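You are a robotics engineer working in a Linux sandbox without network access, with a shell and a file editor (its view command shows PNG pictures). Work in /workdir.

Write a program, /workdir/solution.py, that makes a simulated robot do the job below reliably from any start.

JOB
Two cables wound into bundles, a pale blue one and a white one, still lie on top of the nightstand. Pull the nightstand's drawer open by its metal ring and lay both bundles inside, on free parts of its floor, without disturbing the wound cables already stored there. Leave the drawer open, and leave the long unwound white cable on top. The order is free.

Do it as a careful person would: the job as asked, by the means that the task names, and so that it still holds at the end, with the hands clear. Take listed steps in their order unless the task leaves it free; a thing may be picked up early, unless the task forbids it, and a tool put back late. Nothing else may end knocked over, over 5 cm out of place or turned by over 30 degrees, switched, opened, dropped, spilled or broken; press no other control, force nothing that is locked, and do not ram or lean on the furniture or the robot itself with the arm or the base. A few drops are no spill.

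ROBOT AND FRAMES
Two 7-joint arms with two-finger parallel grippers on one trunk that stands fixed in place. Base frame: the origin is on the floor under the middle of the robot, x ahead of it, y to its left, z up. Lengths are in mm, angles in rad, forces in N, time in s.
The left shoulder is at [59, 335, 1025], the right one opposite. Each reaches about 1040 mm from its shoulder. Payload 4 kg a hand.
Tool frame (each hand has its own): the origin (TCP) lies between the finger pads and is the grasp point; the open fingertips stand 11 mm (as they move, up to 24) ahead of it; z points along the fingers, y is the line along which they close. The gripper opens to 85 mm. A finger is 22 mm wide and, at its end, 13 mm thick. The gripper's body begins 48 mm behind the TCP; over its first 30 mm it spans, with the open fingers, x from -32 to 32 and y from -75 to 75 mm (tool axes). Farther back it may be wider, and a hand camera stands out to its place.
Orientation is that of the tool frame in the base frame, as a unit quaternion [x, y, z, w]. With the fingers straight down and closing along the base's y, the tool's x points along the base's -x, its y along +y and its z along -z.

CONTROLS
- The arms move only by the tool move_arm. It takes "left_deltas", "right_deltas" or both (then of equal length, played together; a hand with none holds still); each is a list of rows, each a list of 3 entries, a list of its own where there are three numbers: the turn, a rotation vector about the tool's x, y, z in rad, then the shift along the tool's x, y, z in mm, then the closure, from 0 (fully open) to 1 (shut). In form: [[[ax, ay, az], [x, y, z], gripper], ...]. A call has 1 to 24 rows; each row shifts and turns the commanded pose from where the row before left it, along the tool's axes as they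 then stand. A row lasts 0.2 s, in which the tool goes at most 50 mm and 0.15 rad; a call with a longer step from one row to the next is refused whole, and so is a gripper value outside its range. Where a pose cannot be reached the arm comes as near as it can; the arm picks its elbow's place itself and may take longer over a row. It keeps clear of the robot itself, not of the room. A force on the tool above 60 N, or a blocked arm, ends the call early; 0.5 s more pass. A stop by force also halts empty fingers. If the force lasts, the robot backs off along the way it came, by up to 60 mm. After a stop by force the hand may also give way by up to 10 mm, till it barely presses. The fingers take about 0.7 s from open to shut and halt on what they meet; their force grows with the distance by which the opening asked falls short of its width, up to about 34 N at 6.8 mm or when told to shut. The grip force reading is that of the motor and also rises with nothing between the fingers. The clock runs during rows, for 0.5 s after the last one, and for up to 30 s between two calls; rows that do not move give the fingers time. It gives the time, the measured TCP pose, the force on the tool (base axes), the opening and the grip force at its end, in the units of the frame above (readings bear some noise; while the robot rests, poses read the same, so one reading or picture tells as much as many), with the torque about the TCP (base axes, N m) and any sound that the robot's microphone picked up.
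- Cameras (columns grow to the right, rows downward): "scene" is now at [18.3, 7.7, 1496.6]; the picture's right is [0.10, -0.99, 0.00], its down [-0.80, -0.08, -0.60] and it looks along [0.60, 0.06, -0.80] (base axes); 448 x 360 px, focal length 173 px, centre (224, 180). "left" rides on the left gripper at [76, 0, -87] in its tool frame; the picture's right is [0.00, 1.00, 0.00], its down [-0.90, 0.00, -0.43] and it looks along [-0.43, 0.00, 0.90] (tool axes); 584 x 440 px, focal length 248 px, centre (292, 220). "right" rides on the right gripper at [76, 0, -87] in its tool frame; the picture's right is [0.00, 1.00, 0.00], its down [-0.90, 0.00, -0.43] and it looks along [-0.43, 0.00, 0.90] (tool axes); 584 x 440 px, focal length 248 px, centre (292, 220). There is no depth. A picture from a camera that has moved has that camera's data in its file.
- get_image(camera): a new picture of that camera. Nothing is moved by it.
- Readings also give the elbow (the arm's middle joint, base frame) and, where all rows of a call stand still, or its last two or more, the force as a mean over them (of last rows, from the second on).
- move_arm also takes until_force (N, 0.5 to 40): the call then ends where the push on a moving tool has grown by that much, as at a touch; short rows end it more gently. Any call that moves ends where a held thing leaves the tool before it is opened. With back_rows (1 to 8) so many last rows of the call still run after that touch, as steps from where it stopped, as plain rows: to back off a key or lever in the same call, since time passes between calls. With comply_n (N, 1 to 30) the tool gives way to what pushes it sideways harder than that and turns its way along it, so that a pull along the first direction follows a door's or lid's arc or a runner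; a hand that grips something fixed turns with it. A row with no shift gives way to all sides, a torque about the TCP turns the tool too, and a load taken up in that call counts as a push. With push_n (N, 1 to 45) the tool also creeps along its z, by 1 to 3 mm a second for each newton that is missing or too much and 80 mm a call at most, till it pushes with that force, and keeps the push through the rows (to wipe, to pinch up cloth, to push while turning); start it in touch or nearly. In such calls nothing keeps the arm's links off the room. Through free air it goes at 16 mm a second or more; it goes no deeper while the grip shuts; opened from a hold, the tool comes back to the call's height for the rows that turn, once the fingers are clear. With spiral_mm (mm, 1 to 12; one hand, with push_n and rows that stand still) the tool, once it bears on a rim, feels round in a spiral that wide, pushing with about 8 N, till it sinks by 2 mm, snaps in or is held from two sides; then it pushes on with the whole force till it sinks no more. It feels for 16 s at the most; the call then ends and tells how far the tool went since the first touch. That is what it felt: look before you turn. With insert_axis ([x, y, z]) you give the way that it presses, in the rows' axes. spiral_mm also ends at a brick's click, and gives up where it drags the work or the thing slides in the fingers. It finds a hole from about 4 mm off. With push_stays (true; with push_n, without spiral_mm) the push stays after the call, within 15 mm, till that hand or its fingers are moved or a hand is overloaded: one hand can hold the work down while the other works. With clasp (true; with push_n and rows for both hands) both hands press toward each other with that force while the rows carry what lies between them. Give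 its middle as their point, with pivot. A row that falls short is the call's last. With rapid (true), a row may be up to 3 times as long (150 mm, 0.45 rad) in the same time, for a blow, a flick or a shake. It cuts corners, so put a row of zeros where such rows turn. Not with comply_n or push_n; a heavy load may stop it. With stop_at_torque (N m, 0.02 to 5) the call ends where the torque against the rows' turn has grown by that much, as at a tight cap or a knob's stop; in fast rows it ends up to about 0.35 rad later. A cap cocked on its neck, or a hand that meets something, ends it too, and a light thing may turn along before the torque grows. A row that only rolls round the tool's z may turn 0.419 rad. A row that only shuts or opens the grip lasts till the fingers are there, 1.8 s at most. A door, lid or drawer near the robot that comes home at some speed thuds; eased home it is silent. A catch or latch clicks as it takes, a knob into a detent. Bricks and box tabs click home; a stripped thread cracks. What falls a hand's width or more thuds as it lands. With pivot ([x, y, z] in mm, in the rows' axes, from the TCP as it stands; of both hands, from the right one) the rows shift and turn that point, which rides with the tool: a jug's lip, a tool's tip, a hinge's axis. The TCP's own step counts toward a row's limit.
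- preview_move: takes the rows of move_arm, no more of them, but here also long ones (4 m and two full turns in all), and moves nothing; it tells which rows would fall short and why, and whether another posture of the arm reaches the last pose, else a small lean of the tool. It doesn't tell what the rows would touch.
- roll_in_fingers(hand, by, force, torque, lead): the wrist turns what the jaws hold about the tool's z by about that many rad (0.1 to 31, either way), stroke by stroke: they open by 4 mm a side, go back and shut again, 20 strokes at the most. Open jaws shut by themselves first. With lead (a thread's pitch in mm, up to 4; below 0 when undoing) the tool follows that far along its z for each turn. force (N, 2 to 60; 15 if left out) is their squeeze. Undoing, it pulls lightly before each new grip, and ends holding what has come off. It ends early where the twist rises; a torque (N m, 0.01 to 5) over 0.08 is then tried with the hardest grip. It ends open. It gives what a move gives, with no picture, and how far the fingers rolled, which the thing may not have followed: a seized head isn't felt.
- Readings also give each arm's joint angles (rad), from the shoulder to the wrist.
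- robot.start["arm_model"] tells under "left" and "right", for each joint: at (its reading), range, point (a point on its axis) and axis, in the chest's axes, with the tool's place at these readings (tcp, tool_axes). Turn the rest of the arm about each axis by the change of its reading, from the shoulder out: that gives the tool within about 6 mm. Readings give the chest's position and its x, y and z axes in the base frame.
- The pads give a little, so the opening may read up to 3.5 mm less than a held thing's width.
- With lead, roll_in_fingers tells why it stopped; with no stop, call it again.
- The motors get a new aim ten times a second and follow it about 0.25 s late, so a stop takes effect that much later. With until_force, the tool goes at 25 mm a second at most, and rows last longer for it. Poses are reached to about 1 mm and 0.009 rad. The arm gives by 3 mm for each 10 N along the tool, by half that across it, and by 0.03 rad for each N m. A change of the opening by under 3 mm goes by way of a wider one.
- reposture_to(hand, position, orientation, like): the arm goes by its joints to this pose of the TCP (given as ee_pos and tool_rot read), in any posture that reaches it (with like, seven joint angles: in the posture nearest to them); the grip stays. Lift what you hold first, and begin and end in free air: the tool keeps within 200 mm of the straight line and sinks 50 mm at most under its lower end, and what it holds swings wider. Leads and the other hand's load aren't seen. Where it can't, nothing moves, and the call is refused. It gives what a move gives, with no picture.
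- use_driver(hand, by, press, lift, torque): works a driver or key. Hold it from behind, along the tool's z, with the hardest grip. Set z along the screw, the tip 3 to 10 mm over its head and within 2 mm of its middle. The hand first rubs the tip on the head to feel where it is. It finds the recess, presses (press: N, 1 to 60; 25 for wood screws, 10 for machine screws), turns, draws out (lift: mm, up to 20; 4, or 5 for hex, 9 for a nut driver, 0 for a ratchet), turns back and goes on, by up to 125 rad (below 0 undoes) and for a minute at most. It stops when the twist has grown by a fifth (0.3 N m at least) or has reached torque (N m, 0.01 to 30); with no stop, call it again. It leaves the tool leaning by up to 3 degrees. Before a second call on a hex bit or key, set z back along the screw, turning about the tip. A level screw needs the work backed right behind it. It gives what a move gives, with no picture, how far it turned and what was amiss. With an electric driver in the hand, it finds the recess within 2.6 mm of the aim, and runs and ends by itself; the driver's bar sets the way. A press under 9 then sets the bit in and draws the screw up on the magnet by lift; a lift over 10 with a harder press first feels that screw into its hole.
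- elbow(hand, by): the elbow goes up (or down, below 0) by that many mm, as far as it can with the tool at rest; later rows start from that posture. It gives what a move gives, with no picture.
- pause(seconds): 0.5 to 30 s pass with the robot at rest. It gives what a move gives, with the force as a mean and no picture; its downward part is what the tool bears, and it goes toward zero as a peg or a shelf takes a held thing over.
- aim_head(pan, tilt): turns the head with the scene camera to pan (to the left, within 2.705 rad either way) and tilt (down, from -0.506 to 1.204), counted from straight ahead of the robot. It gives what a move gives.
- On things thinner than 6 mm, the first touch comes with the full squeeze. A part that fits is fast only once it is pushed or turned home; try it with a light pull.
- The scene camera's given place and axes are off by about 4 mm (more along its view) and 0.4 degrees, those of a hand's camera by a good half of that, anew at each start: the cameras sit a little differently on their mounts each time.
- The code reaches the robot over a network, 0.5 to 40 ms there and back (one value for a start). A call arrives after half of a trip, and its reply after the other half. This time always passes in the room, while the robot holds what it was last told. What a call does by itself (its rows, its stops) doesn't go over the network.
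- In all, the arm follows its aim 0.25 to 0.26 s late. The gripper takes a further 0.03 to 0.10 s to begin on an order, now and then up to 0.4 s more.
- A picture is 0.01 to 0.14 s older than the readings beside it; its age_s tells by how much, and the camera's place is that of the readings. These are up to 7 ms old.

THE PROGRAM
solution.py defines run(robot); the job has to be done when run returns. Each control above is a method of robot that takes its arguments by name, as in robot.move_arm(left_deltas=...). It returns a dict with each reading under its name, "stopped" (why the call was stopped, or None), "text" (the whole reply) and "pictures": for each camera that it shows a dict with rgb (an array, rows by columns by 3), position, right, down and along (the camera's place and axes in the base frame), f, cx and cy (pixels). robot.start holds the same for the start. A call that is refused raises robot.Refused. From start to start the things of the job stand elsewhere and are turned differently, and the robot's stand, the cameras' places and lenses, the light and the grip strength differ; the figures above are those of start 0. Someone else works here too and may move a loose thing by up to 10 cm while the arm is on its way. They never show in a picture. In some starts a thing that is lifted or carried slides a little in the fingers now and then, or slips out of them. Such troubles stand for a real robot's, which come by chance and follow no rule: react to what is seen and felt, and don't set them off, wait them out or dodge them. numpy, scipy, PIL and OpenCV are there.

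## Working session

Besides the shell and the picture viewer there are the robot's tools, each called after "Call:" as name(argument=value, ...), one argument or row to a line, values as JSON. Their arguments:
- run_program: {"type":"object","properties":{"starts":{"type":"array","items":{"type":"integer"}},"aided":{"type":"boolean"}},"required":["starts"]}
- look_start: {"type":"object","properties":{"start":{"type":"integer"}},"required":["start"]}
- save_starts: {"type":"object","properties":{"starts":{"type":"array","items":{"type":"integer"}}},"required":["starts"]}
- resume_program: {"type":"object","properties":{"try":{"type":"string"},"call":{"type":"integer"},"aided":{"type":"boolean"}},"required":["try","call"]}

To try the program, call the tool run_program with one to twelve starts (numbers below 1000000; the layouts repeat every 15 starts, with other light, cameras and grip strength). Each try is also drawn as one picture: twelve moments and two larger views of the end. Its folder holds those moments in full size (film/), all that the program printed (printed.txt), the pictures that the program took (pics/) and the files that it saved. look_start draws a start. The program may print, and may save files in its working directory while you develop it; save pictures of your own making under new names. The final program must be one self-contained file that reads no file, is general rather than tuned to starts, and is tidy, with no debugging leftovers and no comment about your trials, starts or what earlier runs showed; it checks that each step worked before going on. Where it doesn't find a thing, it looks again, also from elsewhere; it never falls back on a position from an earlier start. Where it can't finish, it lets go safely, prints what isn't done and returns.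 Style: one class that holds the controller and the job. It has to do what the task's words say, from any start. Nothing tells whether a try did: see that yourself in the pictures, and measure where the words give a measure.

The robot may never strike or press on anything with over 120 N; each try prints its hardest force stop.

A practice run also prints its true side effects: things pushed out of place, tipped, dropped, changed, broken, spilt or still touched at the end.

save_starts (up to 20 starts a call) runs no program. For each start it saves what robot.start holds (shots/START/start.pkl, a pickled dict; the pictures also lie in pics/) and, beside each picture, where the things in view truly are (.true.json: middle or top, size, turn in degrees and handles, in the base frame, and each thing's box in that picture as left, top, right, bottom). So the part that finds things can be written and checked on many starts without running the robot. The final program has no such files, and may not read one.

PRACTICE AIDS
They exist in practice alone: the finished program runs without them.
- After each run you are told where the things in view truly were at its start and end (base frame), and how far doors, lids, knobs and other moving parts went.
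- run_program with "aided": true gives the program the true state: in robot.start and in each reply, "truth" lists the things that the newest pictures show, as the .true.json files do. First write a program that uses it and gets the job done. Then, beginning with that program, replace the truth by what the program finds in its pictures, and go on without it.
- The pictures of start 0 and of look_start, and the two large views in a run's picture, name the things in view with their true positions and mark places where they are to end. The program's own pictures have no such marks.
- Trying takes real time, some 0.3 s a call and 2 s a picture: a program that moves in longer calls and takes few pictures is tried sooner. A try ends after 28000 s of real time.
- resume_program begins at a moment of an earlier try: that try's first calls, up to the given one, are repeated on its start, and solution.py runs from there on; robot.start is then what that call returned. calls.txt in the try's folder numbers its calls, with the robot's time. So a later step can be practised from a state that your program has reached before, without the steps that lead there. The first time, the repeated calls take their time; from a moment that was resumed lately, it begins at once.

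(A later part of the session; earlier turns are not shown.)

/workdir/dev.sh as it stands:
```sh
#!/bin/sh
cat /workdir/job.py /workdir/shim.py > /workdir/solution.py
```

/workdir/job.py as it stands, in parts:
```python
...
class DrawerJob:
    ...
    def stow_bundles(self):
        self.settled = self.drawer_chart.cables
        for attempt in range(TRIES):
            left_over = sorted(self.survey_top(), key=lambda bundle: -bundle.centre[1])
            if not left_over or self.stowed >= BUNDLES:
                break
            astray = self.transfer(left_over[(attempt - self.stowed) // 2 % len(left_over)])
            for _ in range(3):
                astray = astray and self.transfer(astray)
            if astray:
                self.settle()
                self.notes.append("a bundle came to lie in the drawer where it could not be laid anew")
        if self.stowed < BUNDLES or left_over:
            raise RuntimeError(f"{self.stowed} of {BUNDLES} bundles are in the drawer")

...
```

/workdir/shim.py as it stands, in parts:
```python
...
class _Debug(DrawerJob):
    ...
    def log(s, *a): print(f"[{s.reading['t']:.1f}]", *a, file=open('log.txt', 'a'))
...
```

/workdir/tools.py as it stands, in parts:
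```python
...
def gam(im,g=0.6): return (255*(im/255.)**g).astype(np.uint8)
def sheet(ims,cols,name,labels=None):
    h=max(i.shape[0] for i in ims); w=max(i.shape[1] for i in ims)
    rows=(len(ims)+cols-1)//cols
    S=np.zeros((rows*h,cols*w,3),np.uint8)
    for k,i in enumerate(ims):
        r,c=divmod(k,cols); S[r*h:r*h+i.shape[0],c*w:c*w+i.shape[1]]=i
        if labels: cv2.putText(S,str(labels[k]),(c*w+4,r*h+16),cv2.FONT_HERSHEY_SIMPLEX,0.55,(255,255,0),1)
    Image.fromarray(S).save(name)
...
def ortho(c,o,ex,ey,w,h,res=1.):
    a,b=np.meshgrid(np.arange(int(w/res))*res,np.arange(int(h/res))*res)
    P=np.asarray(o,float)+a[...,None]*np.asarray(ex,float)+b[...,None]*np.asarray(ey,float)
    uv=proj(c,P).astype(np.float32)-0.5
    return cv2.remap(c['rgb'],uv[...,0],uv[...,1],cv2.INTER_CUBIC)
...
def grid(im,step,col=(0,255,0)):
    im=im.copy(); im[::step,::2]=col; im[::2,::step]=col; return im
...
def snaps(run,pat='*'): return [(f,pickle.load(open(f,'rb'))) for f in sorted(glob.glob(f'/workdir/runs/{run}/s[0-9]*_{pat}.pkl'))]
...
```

Call:
run_program(
  starts=[101,102,103,105,106,107,110,111],
)

```text
start 101: the program ran to its end; ended at 130 s after 77 calls; force stops 0; side effects: none; picture: runs/011_start101/film.png
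truly, at the start (base frame, mm): nightstand drawer middle [850.0, 50.0, 419.0], slid to 0.0 (shut 0.0, open 300.0); wound cable middle [733.0, 281.0, 529.0], turned -152.0 degrees; wound cable middle [829.0, -5.0, 534.0], turned -3.0 degrees; small plug middle [768.0, 53.0, 523.0], turned 123.0 degrees; nightstand drawer ring middle [658.0, 50.0, 435.0], turned to 0.0 degrees (shut 0.0, open 100.0); wide plug middle [883.0, -82.0, 524.0], turned -171.0 degrees
truly, at the end (base frame, mm): nightstand drawer middle [569.0, 50.0, 419.0], slid to 281.2 (shut 0.0, open 300.0); wound cable middle [505.0, 187.0, 399.0], turned -161.0 degrees; nightstand drawer top [549.0, 50.0, 390.0], turned -90.0 degrees; wound cable middle [605.0, 151.0, 404.0], turned -2.0 degrees; handset middle [514.0, -527.0, 606.0], turned -90.0 degrees; star key middle [473.0, -584.0, 585.0], slid to -0.0 (shut 0.0, open 2.0); seven key middle [497.0, -584.0, 585.0], slid to -0.0 (shut 0.0, open 2.0); four key middle [521.0, -584.0, 585.0], slid to -0.0 (shut 0.0, open 2.0); telephone middle [515.0, -575.0, 571.0], turned -90.0 degrees; one key middle [545.0, -584.0, 585.0], slid to -0.0 (shut 0.0, open 2.0); zero key middle [473.0, -606.0, 585.0], slid to -0.0 (shut 0.0, open 2.0); eight key middle [497.0, -606.0, 585.0], slid to -0.0 (shut 0.0, open 2.0); five key middle [521.0, -606.0, 585.0], slid to -0.0 (shut 0.0, open 2.0); two key middle [545.0, -606.0, 585.0], slid to -0.0 (shut 0.0, open 2.0); hash key middle [473.0, -628.0, 585.0], slid to -0.0 (shut 0.0, open 2.0); nine key middle [497.0, -628.0, 585.0], slid to -0.0 (shut 0.0, open 2.0)
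truly, parts that move: nightstand drawer slides from 0 (shut) to 300 (open) mm: 0 at the start, 0 to 281.2 on the way, 281.2 at the end; nightstand drawer ring turns from 0 (shut) to 100 (open) degrees: 0 at the start, 0 to 60.3 on the way, 0 at the end; room light switch turns from -4 (shut) to 4 (open) degrees: 4.5 at the start, 4.5 to 4.5 on the way, 4.5 at the end; hall light switch turns from -4 (shut) to 4 (open) degrees: 4.5 at the start, 4.5 to 4.5 on the way, 4.5 at the end; wall bed lamp switch turns from -4 (shut) to 4 (open) degrees: -4.5 at the start, -4.5 to -4.5 on the way, -4.5 at the end; please clean switch turns from -4 (shut) to 4 (open) degrees: -4.5 at the start, -4.5 to -4.5 on the way, -4.5 at the end; do not disturb switch turns from -4 (shut) to 4 (open) degrees: -4.5 at the start, -4.5 to -4.5 on the way, -4.5 at the end; star key slides from 0 (shut) to 2 (open) mm: -0 at the start, -0 to -0 on the way, -0 at the end
The drawer is open by 283 mm.
A bundle is laid in the drawer.
A bundle is laid in the drawer.
Done: both bundles lie in the open drawer.
real 145

start 102: the program ran to its end; ended at 177 s after 111 calls; force stops 0; side effects: none; picture: runs/011_start102/film.png
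truly, at the start (base frame, mm): nightstand drawer middle [950.0, -49.0, 419.0], slid to 0.0 (shut 0.0, open 300.0); wound cable middle [805.0, 157.0, 529.0], turned -174.0 degrees; wound cable middle [815.0, -126.0, 534.0], turned -136.0 degrees
truly, at the end (base frame, mm): nightstand drawer middle [668.0, -49.0, 419.0], slid to 281.7 (shut 0.0, open 300.0); wound cable middle [606.0, 86.0, 399.0], turned 176.0 degrees; nightstand drawer top [648.0, -49.0, 390.0], turned -90.0 degrees; wound cable middle [697.0, 97.0, 404.0], turned -142.0 degrees; handset middle [614.0, -627.0, 606.0], turned -90.0 degrees; star key middle [573.0, -684.0, 585.0], slid to -0.0 (shut 0.0, open 2.0); handset cord middle [372.0, -683.0, 559.0]; seven key middle [597.0, -684.0, 585.0], slid to -0.0 (shut 0.0, open 2.0)
truly, parts that move: nightstand drawer slides from 0 (shut) to 300 (open) mm: 0 at the start, 0 to 281.7 on the way, 281.7 at the end; nightstand drawer ring turns from 0 (shut) to 100 (open) degrees: 0 at the start, 0 to 53 on the way, 0.3 at the end; room light switch turns from -4 (shut) to 4 (open) degrees: 4.5 at the start, 4.5 to 4.5 on the way, 4.5 at the end; hall light switch turns from -4 (shut) to 4 (open) degrees: 4.5 at the start, 4.5 to 4.5 on the way, 4.5 at the end; please clean switch turns from -4 (shut) to 4 (open) degrees: -4.5 at the start, -4.5 to -4.5 on the way, -4.5 at the end; do not disturb switch turns from -4 (shut) to 4 (open) degrees: -4.5 at the start, -4.5 to -4.5 on the way, -4.5 at the end; star key slides from 0 (shut) to 2 (open) mm: -0 at the start, -0 to -0 on the way, -0 at the end; seven key slides from 0 (shut) to 2 (open) mm: -0 at the start, -0 to -0 on the way, -0 at the end
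The drawer is open by 285 mm.
A bundle is laid in the drawer.
A bundle is laid in the drawer.
Done: both bundles lie in the open drawer.
real 208

start 103: the program ran to its end; ended at 166 s after 97 calls; force stops 0; side effects: none; picture: runs/011_start103/film.png
truly, at the start (base frame, mm): nightstand drawer middle [850.0, 51.0, 419.0], slid to 0.0 (shut 0.0, open 300.0); wound cable middle [697.0, 169.0, 529.0], turned -10.0 degrees; wound cable middle [714.0, -28.0, 534.0], turned -123.0 degrees; nightstand drawer ring middle [658.0, 51.0, 435.0], turned to 0.0 degrees (shut 0.0, open 100.0); handset middle [514.0, -527.0, 606.0], turned -90.0 degrees
truly, at the end (base frame, mm): nightstand drawer middle [566.0, 51.0, 419.0], slid to 284.2 (shut 0.0, open 300.0); wound cable middle [520.0, 207.0, 399.0], turned -104.0 degrees; nightstand drawer top [546.0, 51.0, 390.0], turned -90.0 degrees; wound cable middle [507.0, 46.0, 404.0], turned -121.0 degrees; handset middle [514.0, -527.0, 606.0], turned -90.0 degrees; star key middle [473.0, -584.0, 585.0], slid to -0.0 (shut 0.0, open 2.0); seven key middle [497.0, -584.0, 585.0], slid to -0.0 (shut 0.0, open 2.0); four key middle [521.0, -584.0, 585.0], slid to -0.0 (shut 0.0, open 2.0); telephone middle [515.0, -575.0, 571.0], turned -90.0 degrees; one key middle [545.0, -584.0, 585.0], slid to -0.0 (shut 0.0, open 2.0); zero key middle [473.0, -606.0, 585.0], slid to -0.0 (shut 0.0, open 2.0); eight key middle [497.0, -606.0, 585.0], slid to -0.0 (shut 0.0, open 2.0); five key middle [521.0, -606.0, 585.0], slid to -0.0 (shut 0.0, open 2.0); two key middle [545.0, -606.0, 585.0], slid to -0.0 (shut 0.0, open 2.0); hash key middle [473.0, -628.0, 585.0], slid to -0.0 (shut 0.0, open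 2.0); nine key middle [497.0, -628.0, 585.0], slid to -0.0 (shut 0.0, open 2.0)
truly, parts that move: nightstand drawer slides from 0 (shut) to 300 (open) mm: 0 at the start, 0 to 284.2 on the way, 284.2 at the end; nightstand drawer ring turns from 0 (shut) to 100 (open) degrees: 0 at the start, 0 to 53.4 on the way, 0.3 at the end; room light switch turns from -4 (shut) to 4 (open) degrees: 4.5 at the start, 4.5 to 4.5 on the way, 4.5 at the end; hall light switch turns from -4 (shut) to 4 (open) degrees: 4.5 at the start, 4.5 to 4.5 on the way, 4.5 at the end; please clean switch turns from -4 (shut) to 4 (open) degrees: -4.5 at the start, -4.5 to -4.5 on the way, -4.5 at the end; do not disturb switch turns from -4 (shut) to 4 (open) degrees: -4.5 at the start, -4.5 to -4.5 on the way, -4.5 at the end; star key slides from 0 (shut) to 2 (open) mm: -0 at the start, -0 to -0 on the way, -0 at the end; seven key slides from 0 (shut) to 2 (open) mm: -0 at the start, -0 to -0 on the way, -0 at the end
The drawer is open by 287 mm.
A bundle is laid in the drawer.
A bundle is laid in the drawer.
Done: both bundles lie in the open drawer.
real 187

start 105: the program ran to its end; ended at 153 s after 92 calls; force stops 0; side effects: none; picture: runs/011_start105/film.png
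truly, at the start (base frame, mm): nightstand drawer middle [950.0, 50.0, 419.0], slid to 0.0 (shut 0.0, open 300.0); wound cable middle [833.0, 158.0, 529.0], turned -129.0 degrees; wound cable middle [853.0, -48.0, 534.0], turned 176.0 degrees; handset middle [614.0, -527.0, 606.0], turned -90.0 degrees; telephone middle [615.0, -575.0, 571.0], turned -90.0 degrees
truly, at the end (base frame, mm): nightstand drawer middle [665.0, 50.0, 419.0], slid to 284.4 (shut 0.0, open 300.0); wound cable middle [597.0, 218.0, 399.0], turned -74.0 degrees; nightstand drawer top [646.0, 50.0, 390.0], turned -90.0 degrees; wound cable middle [685.0, 154.0, 404.0], turned -167.0 degrees; handset middle [614.0, -527.0, 606.0], turned -90.0 degrees; star key middle [573.0, -584.0, 585.0], slid to -0.0 (shut 0.0, open 2.0); handset cord middle [372.0, -583.0, 559.0]; seven key middle [597.0, -584.0, 585.0], slid to -0.0 (shut 0.0, open 2.0); zero key middle [573.0, -606.0, 585.0], slid to -0.0 (shut 0.0, open 2.0); four key middle [621.0, -584.0, 585.0], slid to -0.0 (shut 0.0, open 2.0); eight key middle [597.0, -606.0, 585.0], slid to -0.0 (shut 0.0, open 2.0); telephone middle [615.0, -575.0, 571.0], turned -90.0 degrees; hash key middle [573.0, -628.0, 585.0], slid to -0.0 (shut 0.0, open 2.0); one key middle [645.0, -584.0, 585.0], slid to -0.0 (shut 0.0, open 2.0); five key middle [621.0, -606.0, 585.0], slid to -0.0 (shut 0.0, open 2.0); nine key middle [597.0, -628.0, 585.0], slid to -0.0 (shut 0.0, open 2.0)
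truly, parts that move: nightstand drawer slides from 0 (shut) to 300 (open) mm: 0 at the start, 0 to 284.4 on the way, 284.4 at the end; nightstand drawer ring turns from 0 (shut) to 100 (open) degrees: 0 at the start, 0 to 64.6 on the way, -0 at the end; room light switch turns from -4 (shut) to 4 (open) degrees: 4.5 at the start, 4.5 to 4.5 on the way, 4.5 at the end; hall light switch turns from -4 (shut) to 4 (open) degrees: 4.5 at the start, 4.5 to 4.5 on the way, 4.5 at the end; wall bed lamp switch turns from -4 (shut) to 4 (open) degrees: -4.5 at the start, -4.5 to -4.5 on the way, -4.5 at the end; please clean switch turns from -4 (shut) to 4 (open) degrees: -4.5 at the start, -4.5 to -4.5 on the way, -4.5 at the end; night light switch turns from -4 (shut) to 4 (open) degrees: -4.5 at the start, -4.5 to -4.5 on the way, -4.5 at the end; do not disturb switch turns from -4 (shut) to 4 (open) degrees: -4.5 at the start, -4.5 to -4.5 on the way, -4.5 at the end
The drawer is open by 287 mm.
A bundle is laid in the drawer.
A bundle is laid in the drawer.
Done: both bundles lie in the open drawer.
real 179

start 106: the program ran to its end; ended at 162 s after 99 calls; force stops 0; side effects: none; picture: runs/011_start106/film.png
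truly, at the start (base frame, mm): nightstand drawer middle [900.0, 50.0, 419.0], slid to 0.0 (shut 0.0, open 300.0); wound cable middle [778.0, 248.0, 529.0], turned 92.0 degrees; wound cable middle [789.0, -46.0, 534.0], turned 65.0 degrees; handset middle [564.0, -527.0, 606.0], turned -90.0 degrees; nightstand drawer ring middle [708.0, 50.0, 435.0], turned to 0.0 degrees (shut 0.0, open 100.0); telephone middle [565.0, -575.0, 571.0], turned -90.0 degrees
truly, at the end (base frame, mm): nightstand drawer middle [618.0, 50.0, 419.0], slid to 282.2 (shut 0.0, open 300.0); wound cable middle [554.0, 179.0, 399.0], turned 18.0 degrees; nightstand drawer top [598.0, 50.0, 390.0], turned -90.0 degrees; wound cable middle [566.0, 48.0, 404.0], turned 89.0 degrees; handset middle [564.0, -527.0, 606.0], turned -90.0 degrees; star key middle [523.0, -584.0, 585.0], slid to -0.0 (shut 0.0, open 2.0); seven key middle [547.0, -584.0, 585.0], slid to -0.0 (shut 0.0, open 2.0); four key middle [571.0, -584.0, 585.0], slid to -0.0 (shut 0.0, open 2.0); zero key middle [523.0, -606.0, 585.0], slid to -0.0 (shut 0.0, open 2.0); telephone middle [565.0, -575.0, 571.0], turned -90.0 degrees; eight key middle [547.0, -606.0, 585.0], slid to -0.0 (shut 0.0, open 2.0); one key middle [595.0, -584.0, 585.0], slid to -0.0 (shut 0.0, open 2.0); five key middle [571.0, -606.0, 585.0], slid to -0.0 (shut 0.0, open 2.0); hash key middle [523.0, -628.0, 585.0], slid to -0.0 (shut 0.0, open 2.0); handset cord middle [322.0, -583.0, 559.0]; nine key middle [547.0, -628.0, 585.0], slid to -0.0 (shut 0.0, open 2.0)
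truly, parts that move: nightstand drawer slides from 0 (shut) to 300 (open) mm: 0 at the start, 0 to 282.2 on the way, 282.2 at the end; nightstand drawer ring turns from 0 (shut) to 100 (open) degrees: 0 at the start, 0 to 55.1 on the way, 0 at the end; room light switch turns from -4 (shut) to 4 (open) degrees: 4.5 at the start, 4.5 to 4.5 on the way, 4.5 at the end; hall light switch turns from -4 (shut) to 4 (open) degrees: 4.5 at the start, 4.5 to 4.5 on the way, 4.5 at the end; please clean switch turns from -4 (shut) to 4 (open) degrees: -4.5 at the start, -4.5 to -4.5 on the way, -4.5 at the end; do not disturb switch turns from -4 (shut) to 4 (open) degrees: -4.5 at the start, -4.5 to -4.5 on the way, -4.5 at the end; star key slides from 0 (shut) to 2 (open) mm: -0 at the start, -0 to -0 on the way, -0 at the end; seven key slides from 0 (shut) to 2 (open) mm: -0 at the start, -0 to -0 on the way, -0 at the end
The drawer is open by 285 mm.
A bundle is laid in the drawer.
A bundle is laid in the drawer.
Done: both bundles lie in the open drawer.
real 190

start 107: the program ran to its end; ended at 131 s after 76 calls; force stops 0; side effects: none; picture: runs/011_start107/film.png
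truly, at the start (base frame, mm): nightstand drawer middle [900.0, 0.0, 419.0], slid to 0.0 (shut 0.0, open 300.0); wound cable middle [775.0, 217.0, 529.0], turned 53.0 degrees; wound cable middle [766.0, -91.0, 534.0], turned -67.0 degrees; nightstand drawer ring middle [708.0, 0.0, 435.0], turned to 0.0 degrees (shut 0.0, open 100.0); small plug middle [818.0, 3.0, 523.0], turned 123.0 degrees
truly, at the end (base frame, mm): nightstand drawer middle [618.0, 0.0, 419.0], slid to 281.9 (shut 0.0, open 300.0); wound cable middle [549.0, 131.0, 399.0], turned 16.0 degrees; nightstand drawer top [598.0, 0.0, 390.0], turned -90.0 degrees; wound cable middle [648.0, 99.0, 404.0], turned -31.0 degrees; handset middle [564.0, -577.0, 606.0], turned -90.0 degrees; star key middle [523.0, -634.0, 585.0], slid to -0.0 (shut 0.0, open 2.0); seven key middle [547.0, -634.0, 585.0], slid to -0.0 (shut 0.0, open 2.0); four key middle [571.0, -634.0, 585.0], slid to -0.0 (shut 0.0, open 2.0); telephone middle [565.0, -625.0, 571.0], turned -90.0 degrees; zero key middle [523.0, -656.0, 585.0], slid to -0.0 (shut 0.0, open 2.0); one key middle [595.0, -634.0, 585.0], slid to -0.0 (shut 0.0, open 2.0); eight key middle [547.0, -656.0, 585.0], slid to -0.0 (shut 0.0, open 2.0); handset cord middle [322.0, -633.0, 559.0]; five key middle [571.0, -656.0, 585.0], slid to -0.0 (shut 0.0, open 2.0); hash key middle [523.0, -678.0, 585.0], slid to -0.0 (shut 0.0, open 2.0); two key middle [595.0, -656.0, 585.0], slid to -0.0 (shut 0.0, open 2.0)
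truly, parts that move: nightstand drawer slides from 0 (shut) to 300 (open) mm: 0 at the start, 0 to 281.9 on the way, 281.9 at the end; nightstand drawer ring turns from 0 (shut) to 100 (open) degrees: 0 at the start, 0 to 61.9 on the way, 0.3 at the end; room light switch turns from -4 (shut) to 4 (open) degrees: 4.5 at the start, 4.5 to 4.5 on the way, 4.5 at the end; hall light switch turns from -4 (shut) to 4 (open) degrees: 4.5 at the start, 4.5 to 4.5 on the way, 4.5 at the end; please clean switch turns from -4 (shut) to 4 (open) degrees: -4.5 at the start, -4.5 to -4.5 on the way, -4.5 at the end; night light switch turns from -4 (shut) to 4 (open) degrees: -4.5 at the start, -4.5 to -4.5 on the way, -4.5 at the end; do not disturb switch turns from -4 (shut) to 4 (open) degrees: -4.5 at the start, -4.5 to -4.5 on the way, -4.5 at the end; star key slides from 0 (shut) to 2 (open) mm: -0 at the start, -0 to -0 on the way, -0 at the end
The drawer is open by 287 mm.
A bundle is laid in the drawer.
A bundle is laid in the drawer.
Done: both bundles lie in the open drawer.
real 146

start 110: the program ran to its end; ended at 139 s after 79 calls; force stops 0; side effects: none; picture: runs/011_start110/film.png
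truly, at the start (base frame, mm): nightstand drawer middle [900.0, 0.0, 419.0], slid to 0.0 (shut 0.0, open 300.0); wound cable middle [748.0, 122.0, 529.0], turned -63.0 degrees; wound cable middle [803.0, -93.0, 534.0], turned 78.0 degrees; nightstand drawer ring middle [708.0, 0.0, 435.0], turned to 0.0 degrees (shut 0.0, open 100.0); handset middle [564.0, -577.0, 606.0], turned -90.0 degrees
truly, at the end (base frame, mm): nightstand drawer middle [619.0, 0.0, 419.0], slid to 280.8 (shut 0.0, open 300.0); wound cable middle [553.0, 131.0, 399.0], turned -79.0 degrees; nightstand drawer top [599.0, 0.0, 390.0], turned -90.0 degrees; wound cable middle [563.0, -21.0, 404.0], turned 20.0 degrees; handset middle [564.0, -577.0, 606.0], turned -90.0 degrees; star key middle [523.0, -634.0, 585.0], slid to -0.0 (shut 0.0, open 2.0); seven key middle [547.0, -634.0, 585.0], slid to -0.0 (shut 0.0, open 2.0); four key middle [571.0, -634.0, 585.0], slid to -0.0 (shut 0.0, open 2.0); telephone middle [565.0, -625.0, 571.0], turned -90.0 degrees; zero key middle [523.0, -656.0, 585.0], slid to -0.0 (shut 0.0, open 2.0); one key middle [595.0, -634.0, 585.0], slid to -0.0 (shut 0.0, open 2.0); eight key middle [547.0, -656.0, 585.0], slid to -0.0 (shut 0.0, open 2.0); handset cord middle [322.0, -633.0, 559.0]; five key middle [571.0, -656.0, 585.0], slid to -0.0 (shut 0.0, open 2.0); hash key middle [523.0, -678.0, 585.0], slid to -0.0 (shut 0.0, open 2.0); two key middle [595.0, -656.0, 585.0], slid to -0.0 (shut 0.0, open 2.0)
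truly, parts that move: nightstand drawer slides from 0 (shut) to 300 (open) mm: 0 at the start, 0 to 280.8 on the way, 280.8 at the end; nightstand drawer ring turns from 0 (shut) to 100 (open) degrees: 0 at the start, 0 to 54.5 on the way, 0.4 at the end; room light switch turns from -4 (shut) to 4 (open) degrees: 4.5 at the start, 4.5 to 4.5 on the way, 4.5 at the end; hall light switch turns from -4 (shut) to 4 (open) degrees: 4.5 at the start, 4.5 to 4.5 on the way, 4.5 at the end; please clean switch turns from -4 (shut) to 4 (open) degrees: -4.5 at the start, -4.5 to -4.5 on the way, -4.5 at the end; do not disturb switch turns from -4 (shut) to 4 (open) degrees: -4.5 at the start, -4.5 to -4.5 on the way, -4.5 at the end; star key slides from 0 (shut) to 2 (open) mm: -0 at the start, -0 to -0 on the way, -0 at the end; seven key slides from 0 (shut) to 2 (open) mm: -0 at the start, -0 to -0 on the way, -0 at the end
The drawer is open by 287 mm.
A bundle is laid in the drawer.
A bundle is laid in the drawer.
Done: both bundles lie in the open drawer.
real 155

start 111: the program ran to its end; ended at 139 s after 77 calls; force stops 0; side effects: none; picture: runs/011_start111/film.png
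truly, at the start (base frame, mm): nightstand drawer middle [850.0, 50.0, 419.0], slid to 0.0 (shut 0.0, open 300.0); wound cable middle [724.0, 252.0, 529.0], turned -85.0 degrees; wound cable middle [735.0, -47.0, 534.0], turned -143.0 degrees; nightstand drawer ring middle [658.0, 50.0, 435.0], turned to 0.0 degrees (shut 0.0, open 100.0); wide plug middle [883.0, -82.0, 524.0], turned -171.0 degrees; handset middle [514.0, -527.0, 606.0], turned -90.0 degrees
truly, at the end (base frame, mm): nightstand drawer middle [566.0, 50.0, 419.0], slid to 284.1 (shut 0.0, open 300.0); wound cable middle [500.0, 190.0, 399.0], turned -86.0 degrees; nightstand drawer top [546.0, 50.0, 390.0], turned -90.0 degrees; wound cable middle [503.0, 45.0, 404.0], turned -156.0 degrees; handset middle [514.0, -527.0, 606.0], turned -90.0 degrees; star key middle [473.0, -584.0, 585.0], slid to -0.0 (shut 0.0, open 2.0); seven key middle [497.0, -584.0, 585.0], slid to -0.0 (shut 0.0, open 2.0); four key middle [521.0, -584.0, 585.0], slid to -0.0 (shut 0.0, open 2.0); telephone middle [515.0, -575.0, 571.0], turned -90.0 degrees; one key middle [545.0, -584.0, 585.0], slid to -0.0 (shut 0.0, open 2.0); zero key middle [473.0, -606.0, 585.0], slid to -0.0 (shut 0.0, open 2.0); eight key middle [497.0, -606.0, 585.0], slid to -0.0 (shut 0.0, open 2.0); five key middle [521.0, -606.0, 585.0], slid to -0.0 (shut 0.0, open 2.0); two key middle [545.0, -606.0, 585.0], slid to -0.0 (shut 0.0, open 2.0); hash key middle [473.0, -628.0, 585.0], slid to -0.0 (shut 0.0, open 2.0); nine key middle [497.0, -628.0, 585.0], slid to -0.0 (shut 0.0, open 2.0)
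truly, parts that move: nightstand drawer slides from 0 (shut) to 300 (open) mm: 0 at the start, 0 to 284.1 on the way, 284.1 at the end; nightstand drawer ring turns from 0 (shut) to 100 (open) degrees: 0 at the start, 0 to 55 on the way, 0 at the end; room light switch turns from -4 (shut) to 4 (open) degrees: 4.5 at the start, 4.5 to 4.5 on the way, 4.5 at the end; hall light switch turns from -4 (shut) to 4 (open) degrees: 4.5 at the start, 4.5 to 4.5 on the way, 4.5 at the end; wall bed lamp switch turns from -4 (shut) to 4 (open) degrees: -4.5 at the start, -4.5 to -4.5 on the way, -4.5 at the end; window bed lamp switch turns from -4 (shut) to 4 (open) degrees: -4.5 at the start, -4.5 to -4.5 on the way, -4.5 at the end; night light switch turns from -4 (shut) to 4 (open) degrees: -4.5 at the start, -4.5 to -4.5 on the way, -4.5 at the end; please clean switch turns from -4 (shut) to 4 (open) degrees: -4.5 at the start, -4.5 to -4.5 on the way, -4.5 at the end
The drawer is open by 287 mm.
A bundle is laid in the drawer.
A bundle is laid in the drawer.
Done: both bundles lie in the open drawer.
real 160
```

```bash
cd /workdir && cat > brief.py <<'E'
import sys,re,glob
for pat in sys.argv[1:]:
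  for d in sorted(glob.glob('/workdir/runs/'+pat)):
    print('==',d.split('/')[-1]); out=None; nprev=0; hov=0
    for l in open(d+'/log.txt'):
        t=l.split(']')[0][1:]
        if 'preview' in l: nprev+=1
        elif 'PULLED' in l: print('  ',l.strip())
        elif 'PICK' in l:
            if out: print(out)
            out=f'   {t} prev{nprev} '+re.sub(r'\s+',' ',l.split('PICK')[1].strip())+' |'; nprev=0; on=False
        elif out and 'THERE False' in l: out+=' NOT-THERE'
        elif out and 'grip 0 ' in l: w=l.split(); out+=f' g{w[3]}/{w[4]}'; on=True
        elif out and ' grip ' in l: on=False
        elif out and 'follow' in l and on:
            op=re.search(r' op ([-\d.]+)',l)[1]; e=re.search(r'err \[(.*?)\]',l)[1].split()
            out+=' '+op
            if 'left the tool' in l: 
                g=re.search(r'follow \w+ \[(.*?)\]',l)[1].split(); out+=f' SLIP@{t}{[round(float(a)+float(b)) for a,b in zip(g,e)]}'
            elif 'stopped' in l: out+=f'(T{e[2]})'
        elif 'follow' in l and ' False' in l and out: out+=' [miss '+re.search(r'err \[(.*?)\]',l)[1]+']'
    print(out)
E
python brief.py '011*'
```

```text
== 011_start101
   [48.1] PULLED 283.0
   70.2 prev0 left [ 60. 229. 546.] head 30 tilt 12 roll 0 gap 63 cost 5.8 | g38.6/22.2 38.6 38.6 38.6 38.6(T1.9)
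   101.7 prev0 left [154. -48. 548.] head 0 tilt 36 roll 0 gap 53 cost 5.5 | g24.3/22.1 24.3 24.3 24.3 24.3(T3.9)
== 011_start102
   [46.5] PULLED 284.9
   72.8 prev0 left [ 29. 203. 547.] head 0 tilt 18 roll 0 gap 62 cost 5.5 | g37.6/34.4 0.0 SLIP@80.8[29, 202, 580]
   102.4 prev2 left [ 22. 206. 547.] head 350 tilt 18 roll 0 gap 60 cost 5.6 | g37.1/35.6 27.9 27.9 27.6 27.6(T6.6) 27.6(T6.7)
   148.5 prev6 right [ 46. -83. 548.] head 40 tilt 24 roll 0 gap 53 cost 4.4 | g25.1/35.9 25.1 25.1 25.1 25.1
== 011_start103
   [47.8] PULLED 287.1
   70.9 prev0 left [ 22. 129. 547.] head 340 tilt 12 roll 0 gap 69 cost 5.2 | g27.1/38.4 26.4 0.0 SLIP@80.0[25, 131, 586]
   93.0 prev0 left [-80. 104. 417.] head 70 tilt 18 roll 0 gap 61 cost 6.2 | g29.3/43.8 29.3 29.3 29.3 29.3(T4.7)
   138.4 prev0 right [ 49. -83. 548.] head 60 tilt 12 roll 0 gap 46 cost 3.5 | g24.3/43.4 24.3 24.3 24.3 24.3(T2.1)
== 011_start105
   [48.7] PULLED 287.2
   67.8 prev0 left [ 59. 93. 546.] head 30 tilt 30 roll 0 gap 79 cost 7.7 | g44.4/33.1 44.0 43.4 43.4 43.4(T2.1)
   117.2 prev6 right [ 79. -104. 547.] head 0 tilt 36 roll 0 gap 54 cost 5.8 | g24.6/32.7 24.6 24.6 24.6 24.6(T2.)
== 011_start106
   [49.0] PULLED 285.2
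   70.9 prev0 left [ 55. 202. 548.] head 270 tilt 13 roll -4 gap 61 cost 7.0 | g39.7/24.4 39.3 0.0 SLIP@81.6[26, 142, 588]
   96.4 prev0 left [ 55. 155. 546.] head 40 tilt 12 roll 0 gap 60 cost 5.8 | g37.3/23.8 37.3 37.3 37.3 36.6(T0.4)
   132.8 prev0 right [ 59. -98. 548.] head 60 tilt 24 roll 0 gap 52 cost 4.7 | g24.4/23.6 24.4 24.4 24.4 24.4(T2.5)
== 011_start107
   [48.5] PULLED 286.5
   70.3 prev0 left [ 48. 221. 546.] head 40 tilt 12 roll 0 gap 61 cost 5.5 | g39.2/36.7 39.2 39.2 39.2 39.2
   102.8 prev0 left [ 50. -86. 547.] head 300 tilt 36 roll 0 gap 54 cost 5.8 | g23.8/36.3 23.8 23.8 23.8 23.8(T3.3)
== 011_start110
   [51.7] PULLED 287.1
   73.5 prev0 left [ 32. 135. 547.] head 290 tilt 12 roll 0 gap 68 cost 5.5 | g30.5/35.5 29.7 29.7 29.7 29.6(T5.6)
   109.8 prev0 right [ 74. -98. 551.] head 80 tilt 17 roll 12 gap 50 cost 5.9 | g24.0/35.9 24.0 24.0 24.0 24.0(T0.1)
== 011_start111
   [50.1] PULLED 286.6
   74.1 prev0 left [ 58. 206. 546.] head 270 tilt 12 roll 0 gap 59 cost 5.4 | g39.3/24.9 39.3 39.3 39.3 39.3
   112.0 prev0 right [ 68. -105. 548.] head 40 tilt 12 roll 0 gap 47 cost 3.4 | g24.9/25.1 24.9 24.9 24.9 24.9(T3.4)
```

```bash
cd /workdir && python -c "
from tools import *
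ims=[];lab=[]
for r in ['010_start3','010_start14','010_start22','010_start38']+['011_start%d'%i for i in (101,102,103,105,106,107,110,111)]:
    S=snaps(r,'still_there')
    for f,d in S[:-1]:
        ims.append(cv2.resize(gam(d['pic']['rgb'][150:400,172:412],.75),None,fx=1.4,fy=1.4,interpolation=cv2.INTER_CUBIC)); lab.append(r[4:]+' '+f.split('/')[-1][:3])
sheet(ims,4,'v/a.png',lab)
"
```

```text
(no output)
```

View /workdir/v/a.png

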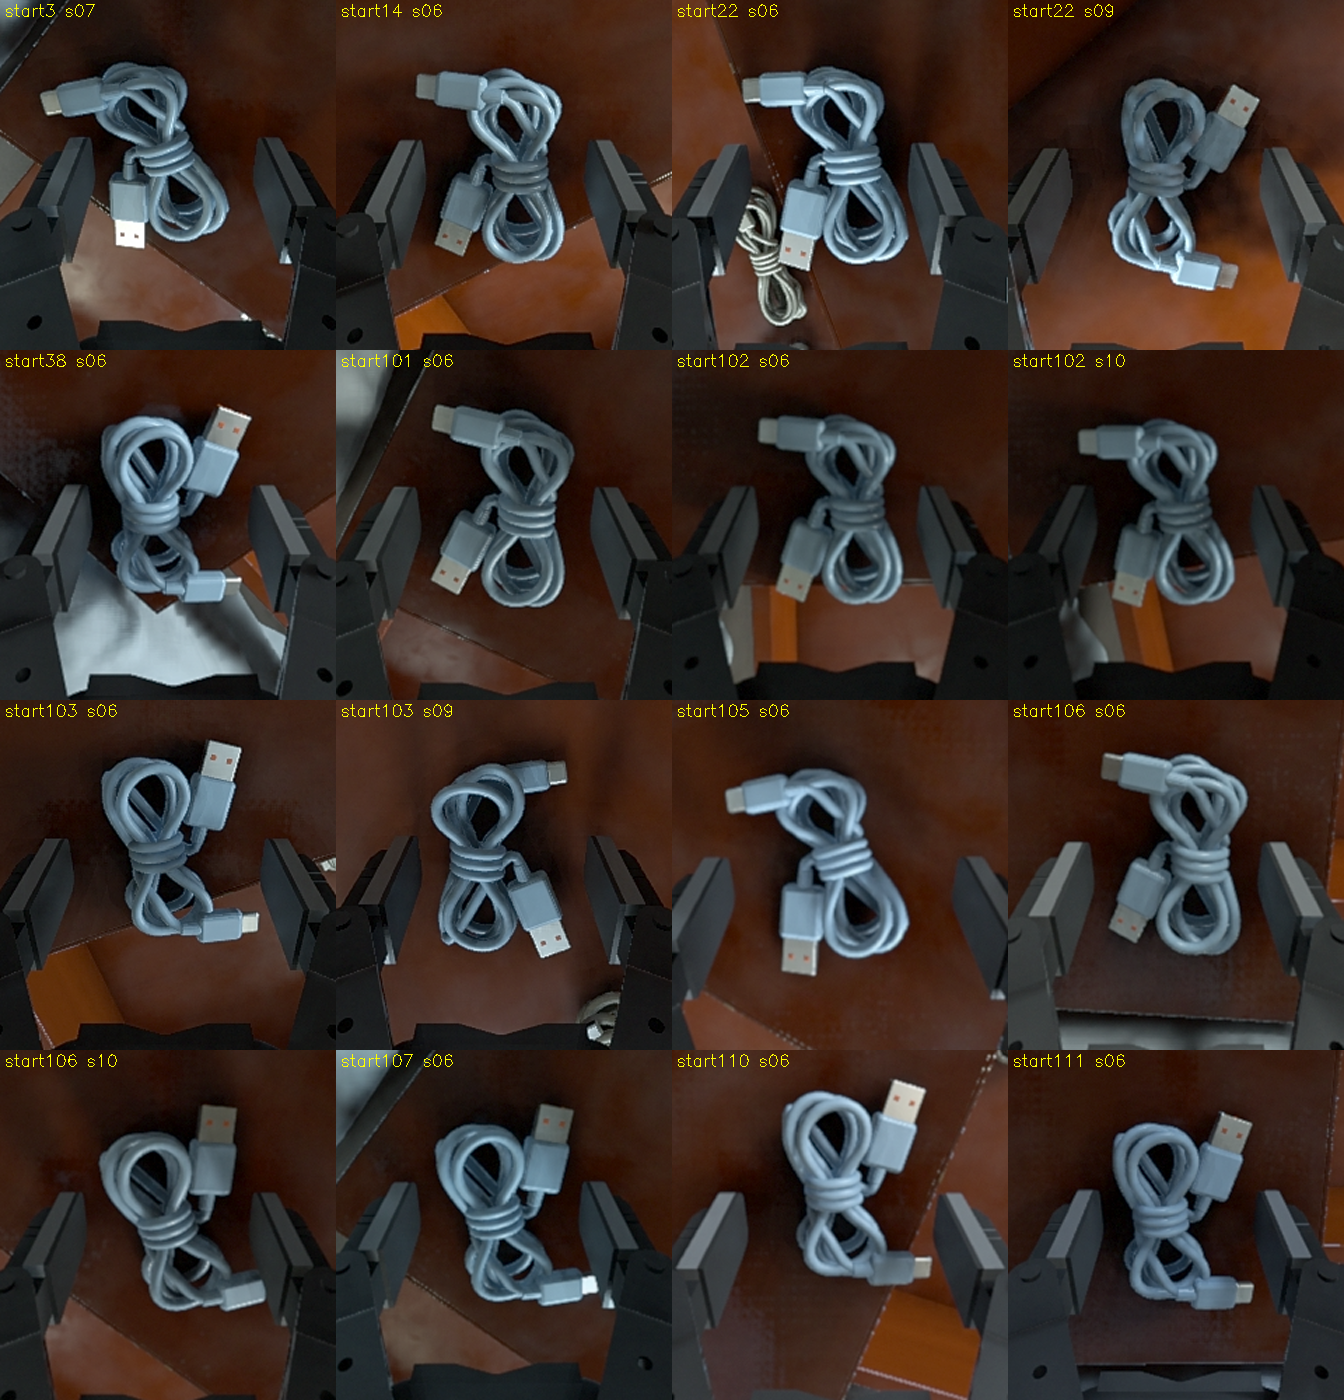

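```bash
cd /workdir && cp job.py job_v2.py && ./dev.sh && sed -i 's/key=lambda bundle: -bundle.centre\[1\])/key=lambda bundle: bundle.centre[1])/' solution.py && grep -n 'bundle.centre\[1\]' solution.py
```

```text
794:            left_over = sorted(self.survey_top(), key=lambda bundle: bundle.centre[1])
```

Call:
run_program(
  starts=[102,103,106],
)

```text
start 102: the program ran to its end; ended at 142 s after 88 calls; force stops 0; side effects: none; picture: runs/012_start102/film.png
truly, at the start (base frame, mm): nightstand drawer middle [950.0, -49.0, 419.0], slid to 0.0 (shut 0.0, open 300.0); wound cable middle [805.0, 157.0, 529.0], turned -174.0 degrees; wound cable middle [815.0, -126.0, 534.0], turned -136.0 degrees
truly, at the end (base frame, mm): nightstand drawer middle [666.0, -49.0, 419.0], slid to 283.9 (shut 0.0, open 300.0); wound cable middle [608.0, -51.0, 399.0], turned 176.0 degrees; nightstand drawer top [646.0, -49.0, 390.0], turned -90.0 degrees; wound cable middle [628.0, 104.0, 404.0], turned -142.0 degrees; handset middle [614.0, -627.0, 606.0], turned -90.0 degrees; star key middle [573.0, -684.0, 585.0], slid to -0.0 (shut 0.0, open 2.0); handset cord middle [372.0, -683.0, 559.0]; seven key middle [597.0, -684.0, 585.0], slid to -0.0 (shut 0.0, open 2.0)
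truly, parts that move: nightstand drawer slides from 0 (shut) to 300 (open) mm: 0 at the start, 0 to 283.9 on the way, 283.9 at the end; nightstand drawer ring turns from 0 (shut) to 100 (open) degrees: 0 at the start, 0 to 52.4 on the way, 0 at the end; room light switch turns from -4 (shut) to 4 (open) degrees: 4.5 at the start, 4.5 to 4.5 on the way, 4.5 at the end; hall light switch turns from -4 (shut) to 4 (open) degrees: 4.5 at the start, 4.5 to 4.5 on the way, 4.5 at the end; please clean switch turns from -4 (shut) to 4 (open) degrees: -4.5 at the start, -4.5 to -4.5 on the way, -4.5 at the end; do not disturb switch turns from -4 (shut) to 4 (open) degrees: -4.5 at the start, -4.5 to -4.5 on the way, -4.5 at the end; star key slides from 0 (shut) to 2 (open) mm: -0 at the start, -0 to -0 on the way, -0 at the end; seven key slides from 0 (shut) to 2 (open) mm: -0 at the start, -0 to -0 on the way, -0 at the end
The drawer is open by 286 mm.
A bundle is laid in the drawer.
A bundle is laid in the drawer.
Done: both bundles lie in the open drawer.
real 146

start 103: the program ran to its end; ended at 188 s after 127 calls; force stops 0; side effects: none; picture: runs/012_start103/film.png
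truly, at the start (base frame, mm): nightstand drawer middle [850.0, 51.0, 419.0], slid to 0.0 (shut 0.0, open 300.0); wound cable middle [697.0, 169.0, 529.0], turned -10.0 degrees; wound cable middle [714.0, -28.0, 534.0], turned -123.0 degrees; nightstand drawer ring middle [658.0, 51.0, 435.0], turned to 0.0 degrees (shut 0.0, open 100.0); handset middle [514.0, -527.0, 606.0], turned -90.0 degrees
truly, at the end (base frame, mm): nightstand drawer middle [565.0, 51.0, 419.0], slid to 284.5 (shut 0.0, open 300.0); wound cable middle [516.0, 39.0, 399.0], turned -31.0 degrees; nightstand drawer top [546.0, 51.0, 390.0], turned -90.0 degrees; wound cable middle [513.0, 204.0, 404.0], turned -121.0 degrees; handset middle [514.0, -527.0, 606.0], turned -90.0 degrees; star key middle [473.0, -584.0, 585.0], slid to -0.0 (shut 0.0, open 2.0); seven key middle [497.0, -584.0, 585.0], slid to -0.0 (shut 0.0, open 2.0); four key middle [521.0, -584.0, 585.0], slid to -0.0 (shut 0.0, open 2.0); telephone middle [515.0, -575.0, 571.0], turned -90.0 degrees; one key middle [545.0, -584.0, 585.0], slid to -0.0 (shut 0.0, open 2.0); zero key middle [473.0, -606.0, 585.0], slid to -0.0 (shut 0.0, open 2.0); eight key middle [497.0, -606.0, 585.0], slid to -0.0 (shut 0.0, open 2.0); five key middle [521.0, -606.0, 585.0], slid to -0.0 (shut 0.0, open 2.0); two key middle [545.0, -606.0, 585.0], slid to -0.0 (shut 0.0, open 2.0); hash key middle [473.0, -628.0, 585.0], slid to -0.0 (shut 0.0, open 2.0); nine key middle [497.0, -628.0, 585.0], slid to -0.0 (shut 0.0, open 2.0)
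truly, parts that move: nightstand drawer slides from 0 (shut) to 300 (open) mm: 0 at the start, 0 to 284.5 on the way, 284.5 at the end; nightstand drawer ring turns from 0 (shut) to 100 (open) degrees: 0 at the start, 0 to 51.7 on the way, 0.3 at the end; room light switch turns from -4 (shut) to 4 (open) degrees: 4.5 at the start, 4.5 to 4.5 on the way, 4.5 at the end; hall light switch turns from -4 (shut) to 4 (open) degrees: 4.5 at the start, 4.5 to 4.5 on the way, 4.5 at the end; please clean switch turns from -4 (shut) to 4 (open) degrees: -4.5 at the start, -4.5 to -4.5 on the way, -4.5 at the end; do not disturb switch turns from -4 (shut) to 4 (open) degrees: -4.5 at the start, -4.5 to -4.5 on the way, -4.5 at the end; star key slides from 0 (shut) to 2 (open) mm: -0 at the start, -0 to -0 on the way, -0 at the end; seven key slides from 0 (shut) to 2 (open) mm: -0 at the start, -0 to -0 on the way, -0 at the end
The drawer is open by 287 mm.
A bundle is laid in the drawer.
A bundle is laid in the drawer.
Done: both bundles lie in the open drawer.
real 201

start 106: the program ran to its end; ended at 151 s after 87 calls; force stops 0; side effects: none; picture: runs/012_start106/film.png
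truly, at the start (base frame, mm): nightstand drawer middle [900.0, 50.0, 419.0], slid to 0.0 (shut 0.0, open 300.0); wound cable middle [778.0, 248.0, 529.0], turned 92.0 degrees; wound cable middle [789.0, -46.0, 534.0], turned 65.0 degrees; handset middle [564.0, -527.0, 606.0], turned -90.0 degrees; nightstand drawer ring middle [708.0, 50.0, 435.0], turned to 0.0 degrees (shut 0.0, open 100.0); telephone middle [565.0, -575.0, 571.0], turned -90.0 degrees
truly, at the end (base frame, mm): nightstand drawer middle [617.0, 50.0, 419.0], slid to 282.9 (shut 0.0, open 300.0); wound cable middle [567.0, 42.0, 399.0], turned 94.0 degrees; nightstand drawer top [597.0, 50.0, 390.0], turned -90.0 degrees; wound cable middle [563.0, 205.0, 404.0], turned 88.0 degrees; handset middle [564.0, -527.0, 606.0], turned -90.0 degrees; star key middle [523.0, -584.0, 585.0], slid to -0.0 (shut 0.0, open 2.0); seven key middle [547.0, -584.0, 585.0], slid to -0.0 (shut 0.0, open 2.0); four key middle [571.0, -584.0, 585.0], slid to -0.0 (shut 0.0, open 2.0); zero key middle [523.0, -606.0, 585.0], slid to -0.0 (shut 0.0, open 2.0); telephone middle [565.0, -575.0, 571.0], turned -90.0 degrees; eight key middle [547.0, -606.0, 585.0], slid to -0.0 (shut 0.0, open 2.0); one key middle [595.0, -584.0, 585.0], slid to -0.0 (shut 0.0, open 2.0); five key middle [571.0, -606.0, 585.0], slid to -0.0 (shut 0.0, open 2.0); handset cord middle [322.0, -583.0, 559.0]; hash key middle [523.0, -628.0, 585.0], slid to -0.0 (shut 0.0, open 2.0); nine key middle [547.0, -628.0, 585.0], slid to -0.0 (shut 0.0, open 2.0)
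truly, parts that move: nightstand drawer slides from 0 (shut) to 300 (open) mm: 0 at the start, 0 to 282.9 on the way, 282.9 at the end; nightstand drawer ring turns from 0 (shut) to 100 (open) degrees: 0 at the start, 0 to 53.4 on the way, -0 at the end; room light switch turns from -4 (shut) to 4 (open) degrees: 4.5 at the start, 4.5 to 4.5 on the way, 4.5 at the end; hall light switch turns from -4 (shut) to 4 (open) degrees: 4.5 at the start, 4.5 to 4.5 on the way, 4.5 at the end; please clean switch turns from -4 (shut) to 4 (open) degrees: -4.5 at the start, -4.5 to -4.5 on the way, -4.5 at the end; do not disturb switch turns from -4 (shut) to 4 (open) degrees: -4.5 at the start, -4.5 to -4.5 on the way, -4.5 at the end; star key slides from 0 (shut) to 2 (open) mm: -0 at the start, -0 to -0 on the way, -0 at the end; seven key slides from 0 (shut) to 2 (open) mm: -0 at the start, -0 to -0 on the way, -0 at the end
The drawer is open by 286 mm.
A bundle is laid in the drawer.
A bundle is laid in the drawer.
Done: both bundles lie in the open drawer.
real 155
```

```bash
cd /workdir && python brief.py '012*'
```

```text
== 012_start102
   [48.0] PULLED 286.1
   78.1 prev8 right [ 46. -86. 548.] head 40 tilt 24 roll 0 gap 53 cost 4.6 | g24.1/35.9 24.1 24.1 24.1 24.1(T3.1)
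   112.0 prev0 left [ 29. 199. 547.] head 350 tilt 18 roll 0 gap 70 cost 5.7 | g36.9/35.5 36.9 36.9 36.9 36.9(T2.)
== 012_start103
   [47.9] PULLED 286.9
   81.5 prev6 right [ 49. -81. 548.] head 60 tilt 12 roll 0 gap 47 cost 3.5 | g24.4/43.7 24.4 24.4 24.4 24.4(T3.5)
   116.8 prev0 left [ 28. 122. 546.] head 350 tilt 12 roll 0 gap 60 cost 5.5 | g22.8/43.8 0.0 SLIP@124.8[26, 122, 575]
   138.1 prev0 left [ 33. 113. 546.] head 350 tilt 12 roll 0 gap 62 cost 5.3 | g21.4/43.5 0.1 SLIP@145.6[29, 115, 571]
   159.7 prev0 left [ 31. 115. 547.] head 310 tilt 12 roll 0 gap 66 cost 5.3 | g29.0/41.3 28.7 28.7 28.7 28.7(T3.4)
== 012_start106
   [48.4] PULLED 285.5
   83.7 prev6 right [ 60. -98. 548.] head 60 tilt 24 roll 0 gap 55 cost 4.7 | g24.5/24.2 24.5 24.5 24.5 24.5(T3.3)
   121.5 prev0 left [ 54. 203. 548.] head 270 tilt 13 roll -4 gap 60 cost 6.8 | g38.9/23.9 38.4 37.8 37.8 37.8
```

```bash
cd /workdir && cat shots/13/pics/*scene.true.json | head -c 1200; echo; python -c "
from tools import *
import job
# orthophoto of the blue bundle in its own frame
ims=[]
for r,c,th in (('011_start101',(733,281),-152),('011_start107',(775,217),53),('011_start111',(724,252),-85),('011_start110',(748,122),-63),('011_start106',(778,248),92),('011_start102',(805,157),-174)):
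    f,d=snaps(r,'home_in')[0]; t=np.radians(th); ex=np.array([np.cos(t),np.sin(t),0]); ey=np.array([np.sin(t),-np.cos(t),0])
    o=np.array([*c,530.])-50*ex-40*ey
    ims.append(grid(gam(ortho(d['pic'],o,ex,ey,100,80,.2),.7),50))
sheet(ims,3,'v/a.png')
"
```

```text
{"time_s": 0.0, "things": [{"name": "nightstand drawer", "centre": [850.0, 50.0, 419.0], "handles": [[659.0, 50.0, 451.0]], "moves": "slides", "axis": [-1.0, 0.0, 0.0], "now": 0.0, "shut_open": [0.0, 300.0], "box": [170, 167, 248, 180]}, {"name": "wound cable", "centre": [697.0, 169.0, 529.0], "size": [74.0, 52.0, 21.0], "yaw": -10.0, "tilt": 10, "foot_top_z": [513.0, 545.0], "box": [186, 158, 195, 168]}, {"name": "wound cable", "centre": [714.0, -28.0, 534.0], "size": [96.0, 54.0, 27.0], "yaw": -123.0, "tilt": 0, "foot_top_z": [520.0, 548.0], "box": [214, 154, 228, 164]}, {"name": "handset", "centre": [514.0, -527.0, 606.0], "size": [47.0, 177.0, 44.0], "yaw": -90.0, "tilt": 0, "foot_top_z": [584.0, 628.0], "handles": [[514.0, -527.0, 613.0]], "box": [301, 164, 317, 192]}, {"name": "nightstand drawer ring", "centre": [658.0, 50.0, 435.0], "moves": "turns", "axis": [0.0, 1.0, 0.0], "pivot": [658.0, 50.0, 451.0], "now": 0.0, "shut_open": [0.0, 100.0]}, {"name": "telephone", "centre": [515.0, -575.0, 571.0], "size": [160.0, 200.0, 43.0], "yaw": -90.0, "tilt": 0, "foot_top_z": [550.0, 593.0], "box": [297, 164, 334, 196]}, {"name": "wide plug", "centre": [883.0, -82.0, 524.0], "size": 
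```

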